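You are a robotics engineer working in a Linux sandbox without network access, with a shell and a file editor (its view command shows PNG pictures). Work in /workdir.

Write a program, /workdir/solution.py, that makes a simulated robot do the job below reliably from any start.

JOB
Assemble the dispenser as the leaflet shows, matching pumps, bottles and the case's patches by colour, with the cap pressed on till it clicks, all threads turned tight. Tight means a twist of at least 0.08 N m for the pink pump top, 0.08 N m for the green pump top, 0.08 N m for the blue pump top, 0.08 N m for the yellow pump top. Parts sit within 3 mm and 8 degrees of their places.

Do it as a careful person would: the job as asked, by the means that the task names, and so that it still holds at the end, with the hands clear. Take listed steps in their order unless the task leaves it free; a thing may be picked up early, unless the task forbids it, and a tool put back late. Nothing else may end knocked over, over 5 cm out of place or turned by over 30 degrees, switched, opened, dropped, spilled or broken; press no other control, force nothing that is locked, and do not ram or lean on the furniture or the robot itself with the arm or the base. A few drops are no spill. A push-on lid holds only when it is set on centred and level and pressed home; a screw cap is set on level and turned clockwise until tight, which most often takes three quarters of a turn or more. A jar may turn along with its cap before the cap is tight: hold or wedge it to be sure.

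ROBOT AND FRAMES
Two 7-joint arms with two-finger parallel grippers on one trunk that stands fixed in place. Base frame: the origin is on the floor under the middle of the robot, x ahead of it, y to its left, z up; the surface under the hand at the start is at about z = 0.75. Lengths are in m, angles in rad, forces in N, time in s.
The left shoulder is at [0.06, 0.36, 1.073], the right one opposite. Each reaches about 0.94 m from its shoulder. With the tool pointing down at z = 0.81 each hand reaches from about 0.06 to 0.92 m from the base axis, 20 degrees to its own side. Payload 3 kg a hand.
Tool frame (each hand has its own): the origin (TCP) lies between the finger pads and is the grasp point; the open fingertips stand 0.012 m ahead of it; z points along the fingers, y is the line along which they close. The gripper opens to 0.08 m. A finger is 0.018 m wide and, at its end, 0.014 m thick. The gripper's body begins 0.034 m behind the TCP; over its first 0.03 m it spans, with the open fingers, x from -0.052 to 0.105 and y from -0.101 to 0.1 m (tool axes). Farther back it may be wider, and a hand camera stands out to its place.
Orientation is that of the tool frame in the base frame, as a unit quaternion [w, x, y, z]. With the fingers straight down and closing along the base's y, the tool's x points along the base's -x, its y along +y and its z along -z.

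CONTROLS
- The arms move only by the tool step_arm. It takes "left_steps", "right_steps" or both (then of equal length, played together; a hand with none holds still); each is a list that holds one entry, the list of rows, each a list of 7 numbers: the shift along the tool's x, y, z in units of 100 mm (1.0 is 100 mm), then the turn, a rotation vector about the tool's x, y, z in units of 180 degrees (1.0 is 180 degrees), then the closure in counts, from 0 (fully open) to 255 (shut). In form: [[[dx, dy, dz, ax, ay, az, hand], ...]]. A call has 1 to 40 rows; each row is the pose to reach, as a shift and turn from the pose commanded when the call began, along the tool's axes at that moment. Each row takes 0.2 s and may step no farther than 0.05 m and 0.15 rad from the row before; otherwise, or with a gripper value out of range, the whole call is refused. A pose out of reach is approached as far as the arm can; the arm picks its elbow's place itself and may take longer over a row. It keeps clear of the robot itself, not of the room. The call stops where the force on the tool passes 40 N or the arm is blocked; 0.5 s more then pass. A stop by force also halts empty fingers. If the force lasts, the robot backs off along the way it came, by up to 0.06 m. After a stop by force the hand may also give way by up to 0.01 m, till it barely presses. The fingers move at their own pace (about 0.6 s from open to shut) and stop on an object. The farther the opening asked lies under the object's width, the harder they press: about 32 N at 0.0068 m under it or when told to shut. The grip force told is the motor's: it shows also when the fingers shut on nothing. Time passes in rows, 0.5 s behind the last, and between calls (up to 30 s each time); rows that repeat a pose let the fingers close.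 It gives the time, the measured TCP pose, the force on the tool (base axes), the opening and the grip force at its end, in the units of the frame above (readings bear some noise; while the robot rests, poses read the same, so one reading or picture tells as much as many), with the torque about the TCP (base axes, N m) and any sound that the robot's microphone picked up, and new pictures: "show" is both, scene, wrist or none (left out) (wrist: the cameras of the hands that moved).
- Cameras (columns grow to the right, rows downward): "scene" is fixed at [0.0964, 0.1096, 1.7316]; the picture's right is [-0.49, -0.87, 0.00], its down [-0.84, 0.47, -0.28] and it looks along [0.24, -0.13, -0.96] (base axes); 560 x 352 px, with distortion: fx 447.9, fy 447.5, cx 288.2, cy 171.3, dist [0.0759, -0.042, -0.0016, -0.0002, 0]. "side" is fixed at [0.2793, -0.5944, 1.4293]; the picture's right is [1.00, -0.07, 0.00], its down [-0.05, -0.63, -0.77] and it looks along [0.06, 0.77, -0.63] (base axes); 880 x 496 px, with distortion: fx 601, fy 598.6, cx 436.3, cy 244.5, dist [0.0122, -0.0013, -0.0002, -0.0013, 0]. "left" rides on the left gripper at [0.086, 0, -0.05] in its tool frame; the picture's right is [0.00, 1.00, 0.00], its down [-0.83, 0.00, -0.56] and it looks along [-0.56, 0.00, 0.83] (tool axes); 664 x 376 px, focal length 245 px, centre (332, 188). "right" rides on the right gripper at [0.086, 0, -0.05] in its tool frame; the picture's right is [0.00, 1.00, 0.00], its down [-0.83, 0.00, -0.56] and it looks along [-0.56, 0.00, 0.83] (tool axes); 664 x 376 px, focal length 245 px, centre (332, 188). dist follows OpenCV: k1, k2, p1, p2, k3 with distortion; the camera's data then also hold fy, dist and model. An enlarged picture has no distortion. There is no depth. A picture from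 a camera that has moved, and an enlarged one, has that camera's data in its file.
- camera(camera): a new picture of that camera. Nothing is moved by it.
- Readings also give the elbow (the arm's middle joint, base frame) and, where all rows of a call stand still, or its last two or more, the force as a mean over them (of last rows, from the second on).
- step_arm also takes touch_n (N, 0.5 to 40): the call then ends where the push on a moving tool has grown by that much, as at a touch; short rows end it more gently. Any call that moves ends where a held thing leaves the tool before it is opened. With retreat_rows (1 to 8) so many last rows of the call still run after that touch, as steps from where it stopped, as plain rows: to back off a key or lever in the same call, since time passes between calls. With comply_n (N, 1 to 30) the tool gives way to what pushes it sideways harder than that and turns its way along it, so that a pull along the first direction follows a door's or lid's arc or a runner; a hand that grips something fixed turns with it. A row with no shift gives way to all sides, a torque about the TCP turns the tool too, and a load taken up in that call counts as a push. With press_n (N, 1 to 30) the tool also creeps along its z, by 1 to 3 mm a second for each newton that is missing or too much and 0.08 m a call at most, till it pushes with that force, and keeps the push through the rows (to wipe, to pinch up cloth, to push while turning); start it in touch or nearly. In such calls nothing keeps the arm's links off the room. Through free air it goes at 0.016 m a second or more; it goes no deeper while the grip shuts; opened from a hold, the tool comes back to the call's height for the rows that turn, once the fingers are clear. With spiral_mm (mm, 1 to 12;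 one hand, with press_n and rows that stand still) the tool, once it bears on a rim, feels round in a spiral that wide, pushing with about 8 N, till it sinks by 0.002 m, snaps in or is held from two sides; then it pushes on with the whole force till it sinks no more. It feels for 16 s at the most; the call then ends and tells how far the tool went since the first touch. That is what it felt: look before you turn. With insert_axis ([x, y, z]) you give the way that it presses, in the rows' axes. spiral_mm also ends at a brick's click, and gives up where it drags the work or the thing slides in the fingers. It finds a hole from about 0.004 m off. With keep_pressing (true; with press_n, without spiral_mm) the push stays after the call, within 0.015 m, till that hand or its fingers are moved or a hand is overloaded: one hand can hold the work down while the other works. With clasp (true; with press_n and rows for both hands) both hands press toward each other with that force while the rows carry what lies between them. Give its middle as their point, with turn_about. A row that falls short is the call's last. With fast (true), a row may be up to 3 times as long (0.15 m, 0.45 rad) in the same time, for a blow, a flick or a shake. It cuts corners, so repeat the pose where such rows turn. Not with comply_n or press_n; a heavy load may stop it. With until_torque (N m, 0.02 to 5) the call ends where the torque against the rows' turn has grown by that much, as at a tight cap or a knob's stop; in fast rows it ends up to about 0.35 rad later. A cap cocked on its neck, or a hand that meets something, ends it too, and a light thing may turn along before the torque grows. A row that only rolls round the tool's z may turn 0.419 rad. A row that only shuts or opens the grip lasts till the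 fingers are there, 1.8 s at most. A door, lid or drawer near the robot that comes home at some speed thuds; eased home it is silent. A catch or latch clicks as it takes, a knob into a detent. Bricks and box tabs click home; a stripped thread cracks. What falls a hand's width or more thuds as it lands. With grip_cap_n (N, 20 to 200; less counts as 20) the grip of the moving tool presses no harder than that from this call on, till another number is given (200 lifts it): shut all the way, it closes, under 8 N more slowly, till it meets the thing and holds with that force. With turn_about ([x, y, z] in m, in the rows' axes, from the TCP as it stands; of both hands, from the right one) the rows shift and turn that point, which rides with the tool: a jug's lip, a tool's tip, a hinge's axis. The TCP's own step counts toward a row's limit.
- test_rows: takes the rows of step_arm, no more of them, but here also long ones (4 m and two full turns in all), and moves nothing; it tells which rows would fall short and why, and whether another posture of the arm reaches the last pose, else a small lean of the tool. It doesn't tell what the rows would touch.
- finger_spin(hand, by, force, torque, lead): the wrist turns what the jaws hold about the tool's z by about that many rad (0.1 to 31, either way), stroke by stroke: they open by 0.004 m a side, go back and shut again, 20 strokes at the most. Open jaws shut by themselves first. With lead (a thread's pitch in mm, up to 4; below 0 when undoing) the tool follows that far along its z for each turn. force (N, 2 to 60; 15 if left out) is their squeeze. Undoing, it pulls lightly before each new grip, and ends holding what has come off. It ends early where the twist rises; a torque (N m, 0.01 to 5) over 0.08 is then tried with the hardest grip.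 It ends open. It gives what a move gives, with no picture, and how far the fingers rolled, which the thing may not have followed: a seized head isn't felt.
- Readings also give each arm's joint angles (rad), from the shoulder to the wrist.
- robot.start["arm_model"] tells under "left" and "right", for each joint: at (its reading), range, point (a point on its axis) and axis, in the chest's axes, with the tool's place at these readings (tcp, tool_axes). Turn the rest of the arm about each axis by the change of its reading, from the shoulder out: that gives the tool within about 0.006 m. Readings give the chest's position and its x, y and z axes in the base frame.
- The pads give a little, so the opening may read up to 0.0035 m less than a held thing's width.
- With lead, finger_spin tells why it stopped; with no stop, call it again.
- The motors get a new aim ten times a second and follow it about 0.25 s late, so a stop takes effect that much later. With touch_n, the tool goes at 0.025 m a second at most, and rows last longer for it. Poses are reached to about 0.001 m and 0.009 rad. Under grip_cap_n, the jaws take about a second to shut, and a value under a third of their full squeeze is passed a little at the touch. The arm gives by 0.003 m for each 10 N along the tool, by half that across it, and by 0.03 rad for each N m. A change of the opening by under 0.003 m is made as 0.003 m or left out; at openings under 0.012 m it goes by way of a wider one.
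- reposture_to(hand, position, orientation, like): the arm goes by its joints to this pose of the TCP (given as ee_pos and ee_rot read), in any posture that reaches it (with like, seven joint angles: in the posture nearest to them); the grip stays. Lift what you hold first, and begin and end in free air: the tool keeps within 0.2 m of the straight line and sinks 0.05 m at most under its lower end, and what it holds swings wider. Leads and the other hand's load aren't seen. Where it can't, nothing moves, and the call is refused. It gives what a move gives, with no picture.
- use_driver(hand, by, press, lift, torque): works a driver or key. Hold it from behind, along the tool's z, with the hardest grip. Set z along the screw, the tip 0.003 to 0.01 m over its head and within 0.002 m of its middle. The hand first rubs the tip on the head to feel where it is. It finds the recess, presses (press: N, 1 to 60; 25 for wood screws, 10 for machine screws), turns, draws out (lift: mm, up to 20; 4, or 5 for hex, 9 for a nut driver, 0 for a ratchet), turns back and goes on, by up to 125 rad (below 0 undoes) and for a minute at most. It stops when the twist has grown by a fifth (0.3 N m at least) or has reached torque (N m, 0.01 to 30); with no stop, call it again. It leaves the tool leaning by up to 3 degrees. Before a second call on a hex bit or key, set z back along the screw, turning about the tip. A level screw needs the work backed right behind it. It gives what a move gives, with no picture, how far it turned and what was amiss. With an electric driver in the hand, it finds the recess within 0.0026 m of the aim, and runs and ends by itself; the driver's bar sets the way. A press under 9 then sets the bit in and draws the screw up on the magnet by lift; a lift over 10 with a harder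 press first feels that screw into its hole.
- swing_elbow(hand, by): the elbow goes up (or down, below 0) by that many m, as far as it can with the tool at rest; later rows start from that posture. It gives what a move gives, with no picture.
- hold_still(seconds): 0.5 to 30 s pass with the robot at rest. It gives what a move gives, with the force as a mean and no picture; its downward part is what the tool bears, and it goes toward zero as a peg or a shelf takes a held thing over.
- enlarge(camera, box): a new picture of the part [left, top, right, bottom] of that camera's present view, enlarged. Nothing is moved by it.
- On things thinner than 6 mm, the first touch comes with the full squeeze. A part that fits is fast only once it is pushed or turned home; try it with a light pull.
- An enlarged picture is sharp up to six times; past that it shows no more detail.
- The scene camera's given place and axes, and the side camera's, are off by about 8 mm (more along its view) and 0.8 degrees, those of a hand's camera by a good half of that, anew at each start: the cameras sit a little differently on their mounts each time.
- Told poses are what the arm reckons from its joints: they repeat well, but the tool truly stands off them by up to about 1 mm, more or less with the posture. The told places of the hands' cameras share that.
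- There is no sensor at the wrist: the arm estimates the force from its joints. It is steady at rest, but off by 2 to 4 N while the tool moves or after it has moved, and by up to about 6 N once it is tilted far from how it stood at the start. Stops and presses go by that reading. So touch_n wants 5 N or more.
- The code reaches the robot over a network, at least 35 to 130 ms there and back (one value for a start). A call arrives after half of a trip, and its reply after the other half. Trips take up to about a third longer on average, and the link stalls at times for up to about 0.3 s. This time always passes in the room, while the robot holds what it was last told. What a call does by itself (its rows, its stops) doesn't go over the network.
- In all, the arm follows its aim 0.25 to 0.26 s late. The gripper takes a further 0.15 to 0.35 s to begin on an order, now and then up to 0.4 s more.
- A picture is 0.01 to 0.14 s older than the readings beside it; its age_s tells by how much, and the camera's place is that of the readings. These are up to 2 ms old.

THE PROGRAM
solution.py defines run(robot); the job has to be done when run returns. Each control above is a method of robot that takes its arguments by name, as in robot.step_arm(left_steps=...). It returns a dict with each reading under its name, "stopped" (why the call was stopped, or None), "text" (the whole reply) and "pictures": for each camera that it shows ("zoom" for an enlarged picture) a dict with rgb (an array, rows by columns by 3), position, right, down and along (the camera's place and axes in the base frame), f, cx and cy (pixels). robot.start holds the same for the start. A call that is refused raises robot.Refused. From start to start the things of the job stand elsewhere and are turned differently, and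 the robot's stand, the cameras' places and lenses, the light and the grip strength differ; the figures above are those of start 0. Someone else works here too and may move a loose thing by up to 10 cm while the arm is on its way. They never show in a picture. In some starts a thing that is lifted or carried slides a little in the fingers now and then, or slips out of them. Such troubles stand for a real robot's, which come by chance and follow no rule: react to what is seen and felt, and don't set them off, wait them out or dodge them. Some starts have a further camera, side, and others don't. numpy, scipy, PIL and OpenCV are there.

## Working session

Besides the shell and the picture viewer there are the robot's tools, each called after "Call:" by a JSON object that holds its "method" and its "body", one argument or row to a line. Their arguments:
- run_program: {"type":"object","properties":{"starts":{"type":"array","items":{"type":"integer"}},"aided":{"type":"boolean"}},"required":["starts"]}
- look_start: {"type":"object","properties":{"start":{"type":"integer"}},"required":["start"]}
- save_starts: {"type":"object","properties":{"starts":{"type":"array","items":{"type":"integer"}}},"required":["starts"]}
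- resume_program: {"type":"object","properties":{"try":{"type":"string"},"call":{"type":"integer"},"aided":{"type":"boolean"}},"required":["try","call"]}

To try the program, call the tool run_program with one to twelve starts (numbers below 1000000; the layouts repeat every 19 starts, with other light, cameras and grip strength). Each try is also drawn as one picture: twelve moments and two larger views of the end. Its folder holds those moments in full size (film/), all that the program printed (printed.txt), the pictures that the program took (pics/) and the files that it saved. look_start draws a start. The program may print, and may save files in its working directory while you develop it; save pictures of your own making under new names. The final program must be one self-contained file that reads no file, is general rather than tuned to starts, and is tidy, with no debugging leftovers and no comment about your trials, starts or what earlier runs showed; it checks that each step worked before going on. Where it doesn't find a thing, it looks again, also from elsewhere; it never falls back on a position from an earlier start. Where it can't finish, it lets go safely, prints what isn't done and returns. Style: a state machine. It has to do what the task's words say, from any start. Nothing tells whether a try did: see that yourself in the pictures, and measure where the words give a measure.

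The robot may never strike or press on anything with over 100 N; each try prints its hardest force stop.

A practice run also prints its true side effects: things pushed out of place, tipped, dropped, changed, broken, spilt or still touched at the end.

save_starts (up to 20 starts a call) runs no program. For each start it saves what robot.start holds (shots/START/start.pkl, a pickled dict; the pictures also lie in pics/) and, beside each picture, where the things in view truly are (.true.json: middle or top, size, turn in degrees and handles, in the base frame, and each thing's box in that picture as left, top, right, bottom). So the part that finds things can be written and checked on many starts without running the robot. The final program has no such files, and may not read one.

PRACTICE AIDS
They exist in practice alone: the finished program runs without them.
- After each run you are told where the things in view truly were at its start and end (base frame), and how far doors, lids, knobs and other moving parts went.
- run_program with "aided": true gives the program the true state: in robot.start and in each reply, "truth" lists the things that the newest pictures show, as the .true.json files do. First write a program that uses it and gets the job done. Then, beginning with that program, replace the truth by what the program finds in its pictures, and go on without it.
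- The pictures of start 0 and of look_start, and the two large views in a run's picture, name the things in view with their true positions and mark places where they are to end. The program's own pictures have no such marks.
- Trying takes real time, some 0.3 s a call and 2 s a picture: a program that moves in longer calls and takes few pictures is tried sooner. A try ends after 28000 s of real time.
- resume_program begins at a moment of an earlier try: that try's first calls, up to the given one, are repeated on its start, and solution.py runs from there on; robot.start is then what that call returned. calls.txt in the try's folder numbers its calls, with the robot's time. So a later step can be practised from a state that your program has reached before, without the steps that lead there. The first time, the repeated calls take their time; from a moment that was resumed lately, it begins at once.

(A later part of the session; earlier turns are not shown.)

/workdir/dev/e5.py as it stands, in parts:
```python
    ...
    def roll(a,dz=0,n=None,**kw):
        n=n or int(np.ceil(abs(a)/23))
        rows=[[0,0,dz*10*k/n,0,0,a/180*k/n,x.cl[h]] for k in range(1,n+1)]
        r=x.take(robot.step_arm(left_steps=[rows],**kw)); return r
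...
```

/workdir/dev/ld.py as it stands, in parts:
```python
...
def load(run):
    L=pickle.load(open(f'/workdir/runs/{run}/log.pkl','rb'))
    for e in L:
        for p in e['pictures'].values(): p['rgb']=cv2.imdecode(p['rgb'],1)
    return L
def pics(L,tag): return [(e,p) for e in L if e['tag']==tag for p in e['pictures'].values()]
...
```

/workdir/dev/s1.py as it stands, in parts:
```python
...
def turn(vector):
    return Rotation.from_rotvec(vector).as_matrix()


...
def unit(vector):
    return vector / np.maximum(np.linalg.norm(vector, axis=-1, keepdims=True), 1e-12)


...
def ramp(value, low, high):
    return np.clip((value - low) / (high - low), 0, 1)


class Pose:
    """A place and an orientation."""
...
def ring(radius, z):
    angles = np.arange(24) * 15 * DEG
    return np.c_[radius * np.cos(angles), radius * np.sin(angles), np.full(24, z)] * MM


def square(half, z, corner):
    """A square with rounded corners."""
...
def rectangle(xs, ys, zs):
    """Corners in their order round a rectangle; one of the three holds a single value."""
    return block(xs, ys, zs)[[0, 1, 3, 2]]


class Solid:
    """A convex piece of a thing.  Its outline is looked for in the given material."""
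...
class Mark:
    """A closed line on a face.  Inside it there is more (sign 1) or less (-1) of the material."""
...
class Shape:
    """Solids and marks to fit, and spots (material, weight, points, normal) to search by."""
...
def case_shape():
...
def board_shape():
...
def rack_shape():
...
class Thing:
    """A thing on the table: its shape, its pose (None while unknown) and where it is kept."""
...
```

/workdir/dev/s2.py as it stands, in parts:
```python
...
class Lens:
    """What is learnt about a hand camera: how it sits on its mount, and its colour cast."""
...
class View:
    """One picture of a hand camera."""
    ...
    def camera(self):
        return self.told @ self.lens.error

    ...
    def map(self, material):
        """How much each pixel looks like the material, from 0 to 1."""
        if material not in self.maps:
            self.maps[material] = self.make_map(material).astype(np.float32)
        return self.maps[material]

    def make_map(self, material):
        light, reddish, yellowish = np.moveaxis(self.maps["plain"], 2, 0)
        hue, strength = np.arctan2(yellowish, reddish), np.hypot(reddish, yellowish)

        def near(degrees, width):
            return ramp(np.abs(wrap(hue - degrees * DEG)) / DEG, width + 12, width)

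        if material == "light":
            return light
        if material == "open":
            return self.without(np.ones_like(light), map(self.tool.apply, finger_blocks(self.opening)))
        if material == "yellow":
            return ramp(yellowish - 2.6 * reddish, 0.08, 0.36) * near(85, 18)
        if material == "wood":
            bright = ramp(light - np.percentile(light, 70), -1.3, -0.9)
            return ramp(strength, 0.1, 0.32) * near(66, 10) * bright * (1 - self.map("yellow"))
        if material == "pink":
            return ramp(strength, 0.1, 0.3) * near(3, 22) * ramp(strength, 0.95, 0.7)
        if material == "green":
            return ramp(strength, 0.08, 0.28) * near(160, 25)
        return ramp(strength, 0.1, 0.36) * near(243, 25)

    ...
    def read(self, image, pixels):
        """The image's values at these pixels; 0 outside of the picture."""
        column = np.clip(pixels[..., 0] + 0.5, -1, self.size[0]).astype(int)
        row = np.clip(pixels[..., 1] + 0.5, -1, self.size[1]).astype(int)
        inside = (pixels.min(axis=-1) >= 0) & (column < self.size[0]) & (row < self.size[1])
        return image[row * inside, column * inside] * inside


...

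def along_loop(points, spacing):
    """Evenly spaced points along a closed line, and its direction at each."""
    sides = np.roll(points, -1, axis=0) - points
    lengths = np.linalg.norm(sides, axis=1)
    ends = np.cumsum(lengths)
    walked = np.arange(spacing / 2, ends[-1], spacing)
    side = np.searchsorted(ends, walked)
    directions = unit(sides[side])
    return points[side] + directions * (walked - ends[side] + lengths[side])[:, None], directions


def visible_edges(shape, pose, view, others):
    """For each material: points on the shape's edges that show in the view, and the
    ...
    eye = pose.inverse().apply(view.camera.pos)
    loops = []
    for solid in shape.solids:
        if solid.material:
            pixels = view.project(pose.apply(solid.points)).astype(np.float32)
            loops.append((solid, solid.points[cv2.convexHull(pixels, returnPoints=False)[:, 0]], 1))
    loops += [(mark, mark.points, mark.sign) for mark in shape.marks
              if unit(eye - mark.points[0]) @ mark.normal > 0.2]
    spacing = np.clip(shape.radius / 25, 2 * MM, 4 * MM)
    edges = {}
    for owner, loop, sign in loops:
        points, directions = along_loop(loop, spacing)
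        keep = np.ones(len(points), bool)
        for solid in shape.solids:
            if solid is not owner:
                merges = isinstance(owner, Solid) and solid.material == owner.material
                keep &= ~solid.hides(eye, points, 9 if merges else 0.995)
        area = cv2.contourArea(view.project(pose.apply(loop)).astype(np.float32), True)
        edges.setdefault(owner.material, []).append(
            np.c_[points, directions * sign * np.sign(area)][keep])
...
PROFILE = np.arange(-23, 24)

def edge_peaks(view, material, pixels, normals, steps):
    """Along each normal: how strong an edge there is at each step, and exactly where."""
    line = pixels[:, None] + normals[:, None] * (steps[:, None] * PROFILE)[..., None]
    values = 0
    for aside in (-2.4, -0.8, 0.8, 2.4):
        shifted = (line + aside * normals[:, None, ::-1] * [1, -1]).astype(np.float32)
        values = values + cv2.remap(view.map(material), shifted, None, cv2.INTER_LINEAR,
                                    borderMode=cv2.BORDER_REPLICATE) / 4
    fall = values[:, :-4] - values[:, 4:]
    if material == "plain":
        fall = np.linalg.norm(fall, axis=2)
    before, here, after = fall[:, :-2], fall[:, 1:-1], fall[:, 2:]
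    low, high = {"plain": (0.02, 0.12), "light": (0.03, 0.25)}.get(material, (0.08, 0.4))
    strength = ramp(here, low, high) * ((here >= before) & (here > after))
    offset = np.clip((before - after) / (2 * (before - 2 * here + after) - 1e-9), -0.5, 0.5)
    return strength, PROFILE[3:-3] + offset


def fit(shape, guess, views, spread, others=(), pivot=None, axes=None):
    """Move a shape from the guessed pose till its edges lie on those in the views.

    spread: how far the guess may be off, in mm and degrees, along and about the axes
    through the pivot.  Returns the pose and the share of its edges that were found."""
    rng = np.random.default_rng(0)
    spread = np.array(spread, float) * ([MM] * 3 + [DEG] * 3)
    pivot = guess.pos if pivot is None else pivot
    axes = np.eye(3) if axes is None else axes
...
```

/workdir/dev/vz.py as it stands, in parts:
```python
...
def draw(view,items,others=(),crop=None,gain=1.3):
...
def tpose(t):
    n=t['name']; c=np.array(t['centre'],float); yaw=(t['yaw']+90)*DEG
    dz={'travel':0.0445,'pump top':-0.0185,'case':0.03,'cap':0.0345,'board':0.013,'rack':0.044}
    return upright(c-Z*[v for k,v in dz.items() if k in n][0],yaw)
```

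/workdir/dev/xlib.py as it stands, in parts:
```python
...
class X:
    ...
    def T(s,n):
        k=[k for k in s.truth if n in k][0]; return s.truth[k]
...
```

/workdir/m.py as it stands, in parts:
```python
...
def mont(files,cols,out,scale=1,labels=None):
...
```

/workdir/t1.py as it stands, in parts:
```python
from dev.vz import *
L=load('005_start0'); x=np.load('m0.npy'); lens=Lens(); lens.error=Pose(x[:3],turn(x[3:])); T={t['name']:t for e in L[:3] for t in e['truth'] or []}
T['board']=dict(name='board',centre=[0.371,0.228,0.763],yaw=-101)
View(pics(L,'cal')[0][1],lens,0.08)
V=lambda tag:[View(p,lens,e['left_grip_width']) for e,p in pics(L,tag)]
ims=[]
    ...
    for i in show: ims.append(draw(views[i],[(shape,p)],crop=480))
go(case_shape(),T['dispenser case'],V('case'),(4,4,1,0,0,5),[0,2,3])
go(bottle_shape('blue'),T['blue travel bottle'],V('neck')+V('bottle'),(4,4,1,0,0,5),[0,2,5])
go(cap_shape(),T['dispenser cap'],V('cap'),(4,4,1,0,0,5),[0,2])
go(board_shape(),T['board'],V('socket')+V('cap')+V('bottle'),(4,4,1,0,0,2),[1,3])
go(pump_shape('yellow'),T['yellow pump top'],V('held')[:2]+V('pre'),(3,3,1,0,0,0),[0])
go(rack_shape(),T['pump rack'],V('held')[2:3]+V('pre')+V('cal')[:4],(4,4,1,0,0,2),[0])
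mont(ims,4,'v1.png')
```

View /workdir/v1.png

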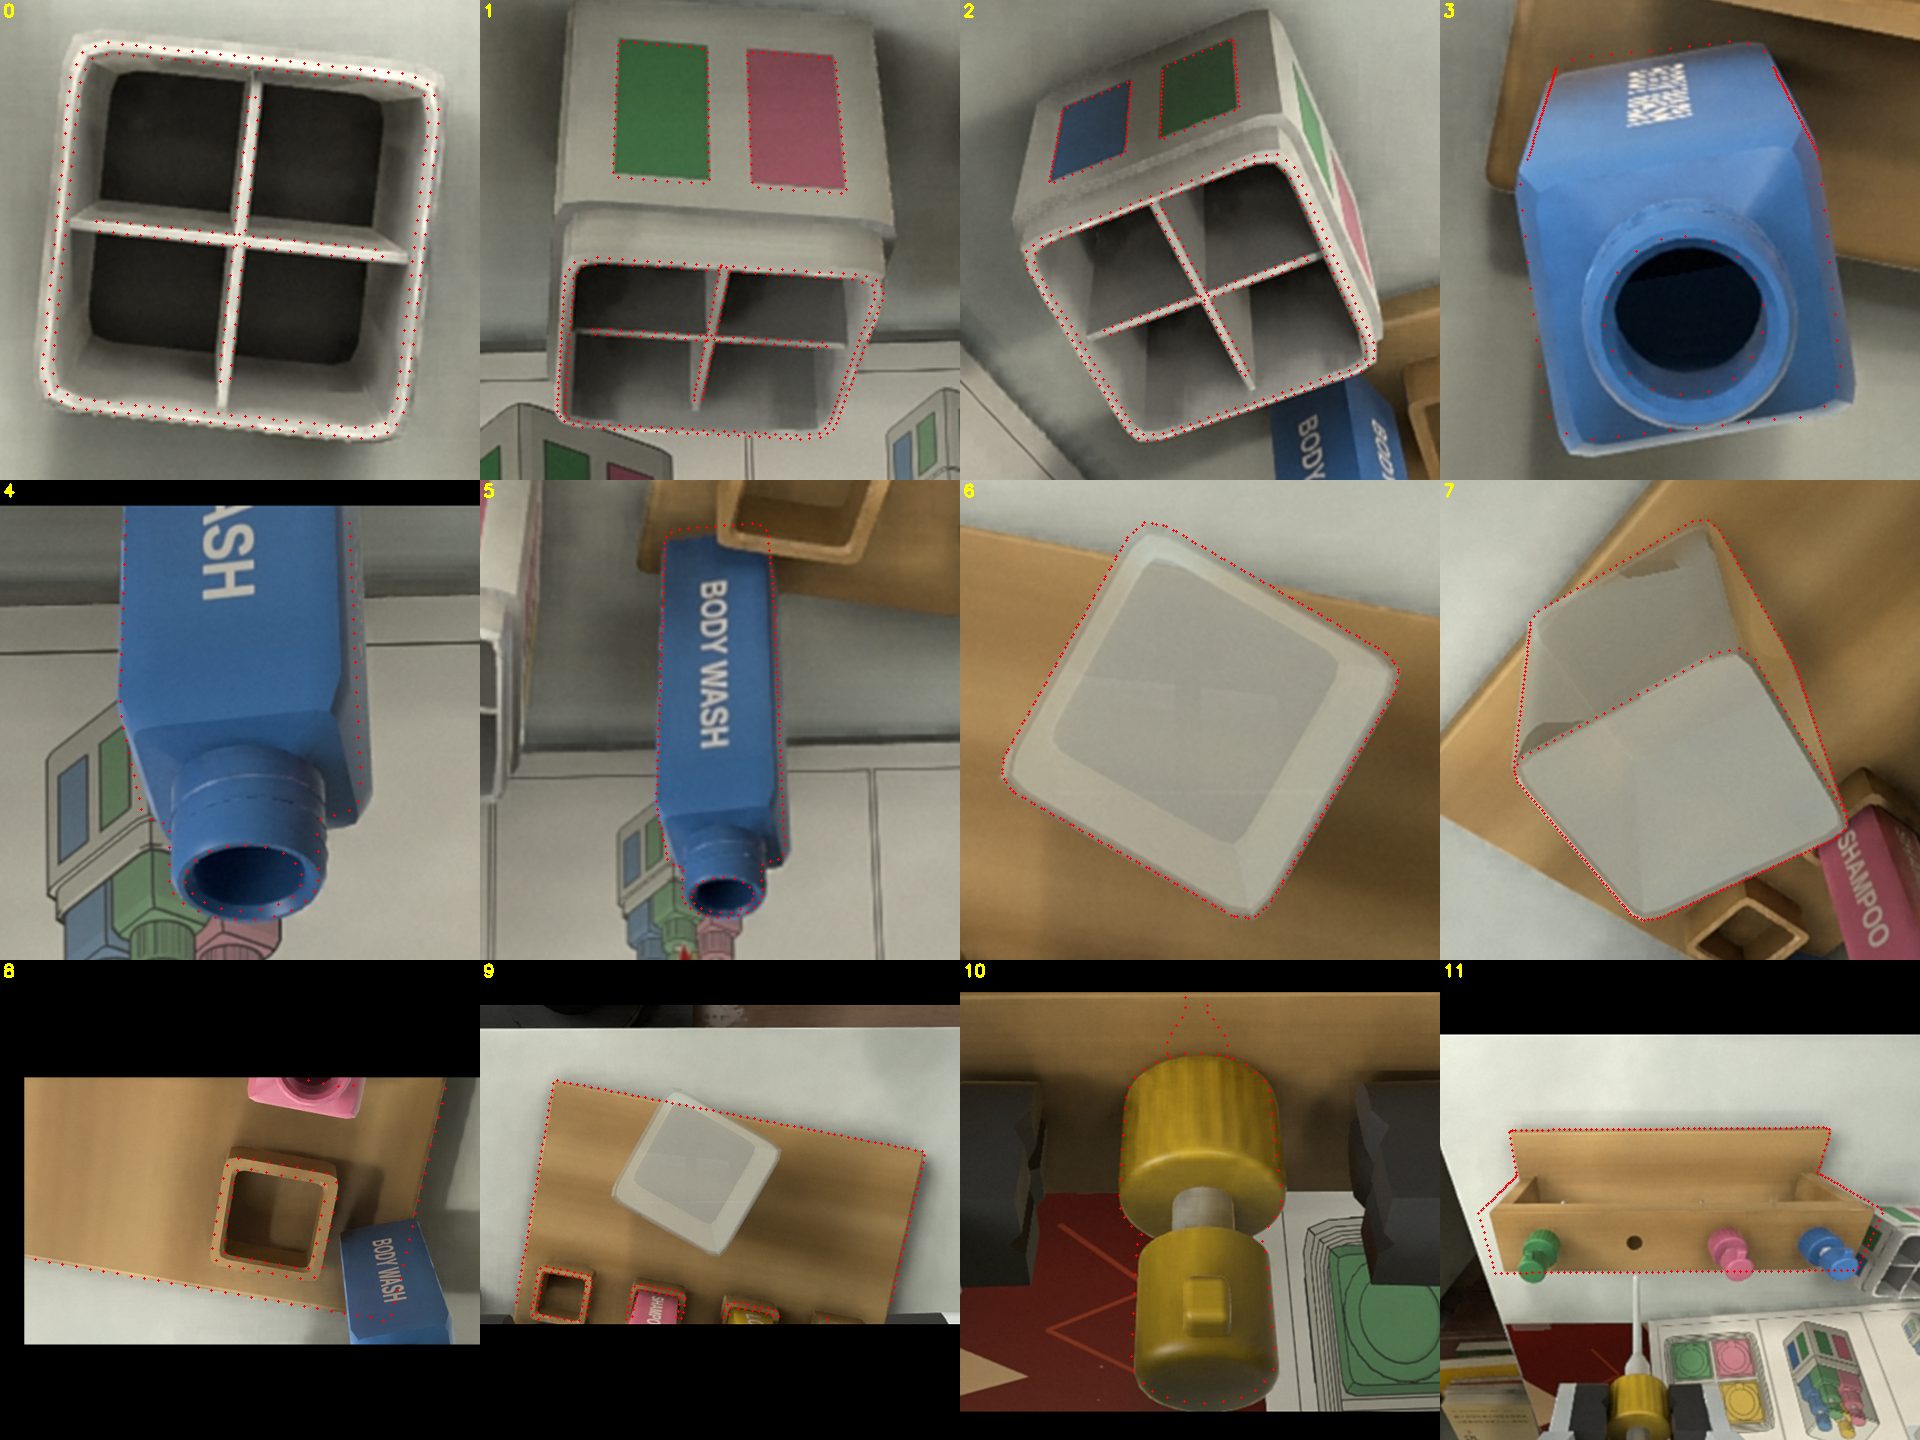

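```bash
cd /workdir; python - <<'E'
s=open('dev/s2.py').read()
s=s.replace('''def along_loop(points, spacing):
    """Evenly spaced points along a closed line, and its direction at each."""
    sides = np.roll(points, -1, axis=0) - points
    lengths = np.linalg.norm(sides, axis=1)
    ends = np.cumsum(lengths)
    walked = np.arange(spacing / 2, ends[-1], spacing)
    side = np.searchsorted(ends, walked)
    directions = unit(sides[side])
    return points[side] + directions * (walked - ends[side] + lengths[side])[:, None], directions
''','''def along_loop(points, eye, spacing):
    """Points along a closed line, evenly spaced as the eye sees it, and its direction at each."""
    sides = np.roll(points, -1, axis=0) - points
    lengths = np.linalg.norm(np.cross(sides, unit(points + sides / 2 - eye)), axis=1)
    ends = np.cumsum(lengths)
    walked = np.arange(spacing / 2, ends[-1], spacing)
    side = np.searchsorted(ends, walked)
    shares = 1 - (ends[side] - walked) / lengths[side]
    return points[side] + sides[side] * shares[:, None], unit(sides[side])
''').replace("along_loop(loop, spacing)","along_loop(loop, eye, spacing)").replace("np.clip(shape.radius / 25, 2 * MM, 4 * MM)","np.clip(shape.radius / 35, 1.5 * MM, 4 * MM)")
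a=s.index("def edge_peaks"); b=s.index("def fit(")
s=s[:a]+'''def edge_peaks(view, material, pixels, normals, steps):
    """Along each normal: how strong an edge there is at each step, and exactly where."""
    line = pixels[:, None] + normals[:, None] * (steps[:, None] * PROFILE)[..., None]
    lines = [(line + aside * normals[:, None, ::-1] * [1, -1]).astype(np.float32)
             for aside in (-2.4, -0.8, 0.8, 2.4)]

    def fall(name, gap):
        values = np.mean([cv2.remap(view.map(name), line, None, cv2.INTER_LINEAR,
                                    borderMode=cv2.BORDER_REPLICATE) for line in lines], axis=0)
        return values[:, :-2 * gap] - values[:, 2 * gap:]

    contrast = fall("light", 2) if material == "light" else np.linalg.norm(fall("plain", 2), axis=2)
    before, here, after = contrast[:, :-2], contrast[:, 1:-1], contrast[:, 2:]
    if material == "plain":
        strength = ramp(here, 0.02, 0.12)
    elif material == "light":
        strength = ramp(here, 0.03, 0.25)
    else:
        strength = ramp(fall(material, 3), 0.05, 0.4)
    offset = np.clip((before - after) / (2 * (before - 2 * here + after) - 1e-9), -0.5, 0.5)
    return strength * ((here >= before) & (here > after)), PROFILE[3:-3] + offset


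'''+s[b:]
s=s.replace("ramp(strength, 0.1, 0.3) * near(3, 22)","ramp(strength, 0.06, 0.24) * near(3, 22)").replace("ramp(strength, 0.08, 0.28) * near(160, 25)","ramp(strength, 0.07, 0.24) * near(160, 25)").replace("ramp(strength, 0.1, 0.36) * near(243, 25)","ramp(strength, 0.06, 0.26) * near(243, 25)")
open('dev/s2.py','w').write(s)
E
cat > t2.py <<'E'
from dev.vz import *
L=load('005_start0'); x=np.load('m0.npy'); lens=Lens(); lens.error=Pose(x[:3],turn(x[3:])); T={t['name']:t for e in L[:3] for t in e['truth'] or []}
T['board']=dict(name='board',centre=[0.371,0.228,0.763],yaw=-101)
View(pics(L,'cal')[0][1],lens,0.08)
V=lambda tag,L=L:[View(p,lens,e['left_grip_width']) for e,p in pics(L,tag)]
def resid(shape,pose,views,others):
    tot=0;n=0
    for v in views:
        for m,pts,px,nr in visible_edges(shape,pose,v,others):
            sc=v.focal/((pts-v.camera.pos)@v.camera.axis); st=np.maximum(0.7,0.2*MM*sc)
            s,w=edge_peaks(v,m,px,nr,st); d=w*st[:,None]/sc[:,None]/MM
            tot+=(s*np.exp(-d**2/2/0.4**2)).max(1).sum(); n+=len(pts)
    return tot/n
def tune(make,par,cases,rounds=(1,0.5,0.25,0.12)):
    def score(p):
        return np.mean([resid(make(c[0],**p),c[1],c[2],c[4]) for c in cases])
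    for st in rounds:
        for rep in range(2):
            for c in cases: c[1]=fit(make(c[0],**par),c[1],c[2],c[3],c[4])[0]
            best=score(par)
            for k in par:
                for d in (st,-st):
                    p=dict(par); p[k]=round(p[k]+d,2); s=score(p)
                    if s>best: best,par=s,p; break
    print(round(best,3),par); return par
def thing(shape,pose): t=Thing('',shape); t.pose=pose; return t
board=thing(board_shape(),tpose(T['board'])); rack=thing(rack_shape(),tpose(T['pump rack'])); ims=[]
def mb(c,half,cor,z0,h0,zs,zt,ht,zn,rn,ri):
    return Shape([Solid(c,square(h0,0,cor),square(half,z0,cor),square(half,zs,cor),square(ht,zt,cor),ring(rn,zn)),Solid(c,ring(rn,78),ring(rn,89))],[Mark('light',ring(ri,89),sign=-1)])
L2=load('011_start0'); v2=V('above',L2)[:1]; v3=V('left',L2)[-1:]
cases=[['blue',tpose(T['blue travel bottle']),V('neck')+V('bottle')+V('case')+V('socket'),(1,1,0.5,0,0,4),[board]],
       ['pink',tpose(T['pink travel bottle']),V('bottle')+V('cap')+V('socket'),(1,1,0.5,1,1,4),[board]]]
p=tune(mb,dict(half=11.4,cor=3,z0=3,h0=10,zs=74,zt=77,ht=10.5,zn=80,rn=7.3,ri=5.7),cases)
for c in cases: print((c[1].pos-tpose(T[c[0]+' travel bottle']).pos)/MM,c[1].yaw/DEG)
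ims+=[draw(cases[0][2][i],[(mb('blue',**p),cases[0][1])],[board],crop=480) for i in (0,1,2,5)]
def mp(c,rc,zc,b0,rh,z1,z2,b1):
    return Shape([Solid(c,ring(rc-b0,0),ring(rc,b0),ring(rc,zc-1),ring(rc-1,zc)),Solid(None,ring(3.5,15),ring(3.5,21)),Solid(c,ring(rh,z1),ring(rh,z2-b1),ring(rh-b1,z2))])
cases=[['yellow',tpose(T['yellow pump top']),V('held')[:1]+V('pre')+V('cal')[:4],(1,1,0.3,0,0,0),[]],['pink',tpose(T['pink pump top']),V('held')[2:]+V('pre')+V('cal')[:4],(1,1,0.3,0,0,0),[]],['green',tpose(T['green pump top']),V('held')[2:]+V('pre')+V('cal')[:4],(1,1,0.3,0,0,0),[]]]
p=tune(mp,dict(rc=9.7,zc=15.5,b0=0.5,rh=7.3,z1=20.5,z2=33,b1=1),cases)
for c in cases: print((c[1].pos-tpose(T[c[0]+' pump top']).pos)/MM)
ims+=[draw(cases[0][2][0],[(mp('yellow',**p),cases[0][1])],crop=480),draw(cases[1][2][1],[(mp('pink',**p),cases[1][1])],crop=480)]
def mc(c,ro,ri,zr,dw,zd,f,y0,y1,z0,z1):
    s=case_shape(); marks=[Mark("light", square(ro, zr, 5)), Mark("light", square(ri, zr, 4), sign=-1),Mark("light", rectangle((-21, 21), (-dw,dw), [zd])),Mark("light", rectangle((-dw,dw), (-21, 21), [zd]))]
    for colour, (i, j) in CELLS.items():
        for normal, order in ((i * X, [0, 1, 2]), (j * Y, [1, 0, 2])):
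            out, side = (i, j) if order[0] == 0 else (j, i)
            marks.append(Mark(colour, rectangle([f * out], (y0 * side, y1 * side), (z0,z1))[:, order], normal))
    return Shape(s.solids,marks)
cases=[['',tpose(T['dispenser case']),V('case')+V('bottle'),(1,1,0.3,0,0,1),[]]]
p=tune(mc,dict(ro=26.4,ri=25,zr=60,dw=.8,zd=56,f=28.9,y0=3.6,y1=19.6,z0=13,z1=45),cases,(0.5,0.25,0.12)); print((cases[0][1].pos-tpose(T['dispenser case']).pos)/MM)
def mk(c,h,cor,H,hb): return Shape([Solid("plain", square(hb, 0, cor), square(h, H, cor))],[Mark("plain", square(h, H, cor))])
L3=load('012_start0')
cases=[['',tpose(T['dispenser cap']),V('cap')+V('cappre',L3),(1,1,0.3,0,0,1),[]]]
p=tune(mk,dict(h=28.8,cor=5,H=69,hb=28.8),cases); print((cases[0][1].pos-tpose(T['dispenser cap']).pos)/MM)
ims+=[draw(cases[0][2][i],[(mk('',**p),cases[0][1])],crop=480) for i in (2,4)]
mont(ims,4,'v1.png')
E
time python t2.py
```

```text
0.75 {'half': 11.4, 'cor': 1.13, 'z0': 2.75, 'h0': 8.25, 'zs': 73.62, 'zt': 76.25, 'ht': 10.5, 'zn': 80.37, 'rn': 7.55, 'ri': 5.2}
[ 0.0078 -0.1395 -0.1292] -170.3200702595898
[-0.2093 -0.0277  0.1577] -10.36116548383127
0.641 {'rc': 9.7, 'zc': 14.38, 'b0': 0.62, 'rh': 7.05, 'z1': 20.75, 'z2': 33.25, 'b1': 1.12}
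[1.1981 0.5375 0.9705]
[0.7031 0.1644 0.7076]
[1.4694 0.1982 0.1443]
0.695 {'ro': 26.65, 'ri': 25, 'zr': 60.12, 'dw': 0.93, 'zd': 56, 'f': 29.28, 'y0': 3.6, 'y1': 19.35, 'z0': 12.88, 'z1': 44.38}
[0.4971 0.378  0.2539]
0.7 {'h': 29.05, 'cor': 4.5, 'H': 69, 'hb': 28.8}
[ 0.9209 -0.1807 -0.5371]
real	0m23.651s
user	0m29.917s
sys	0m0.483s
```

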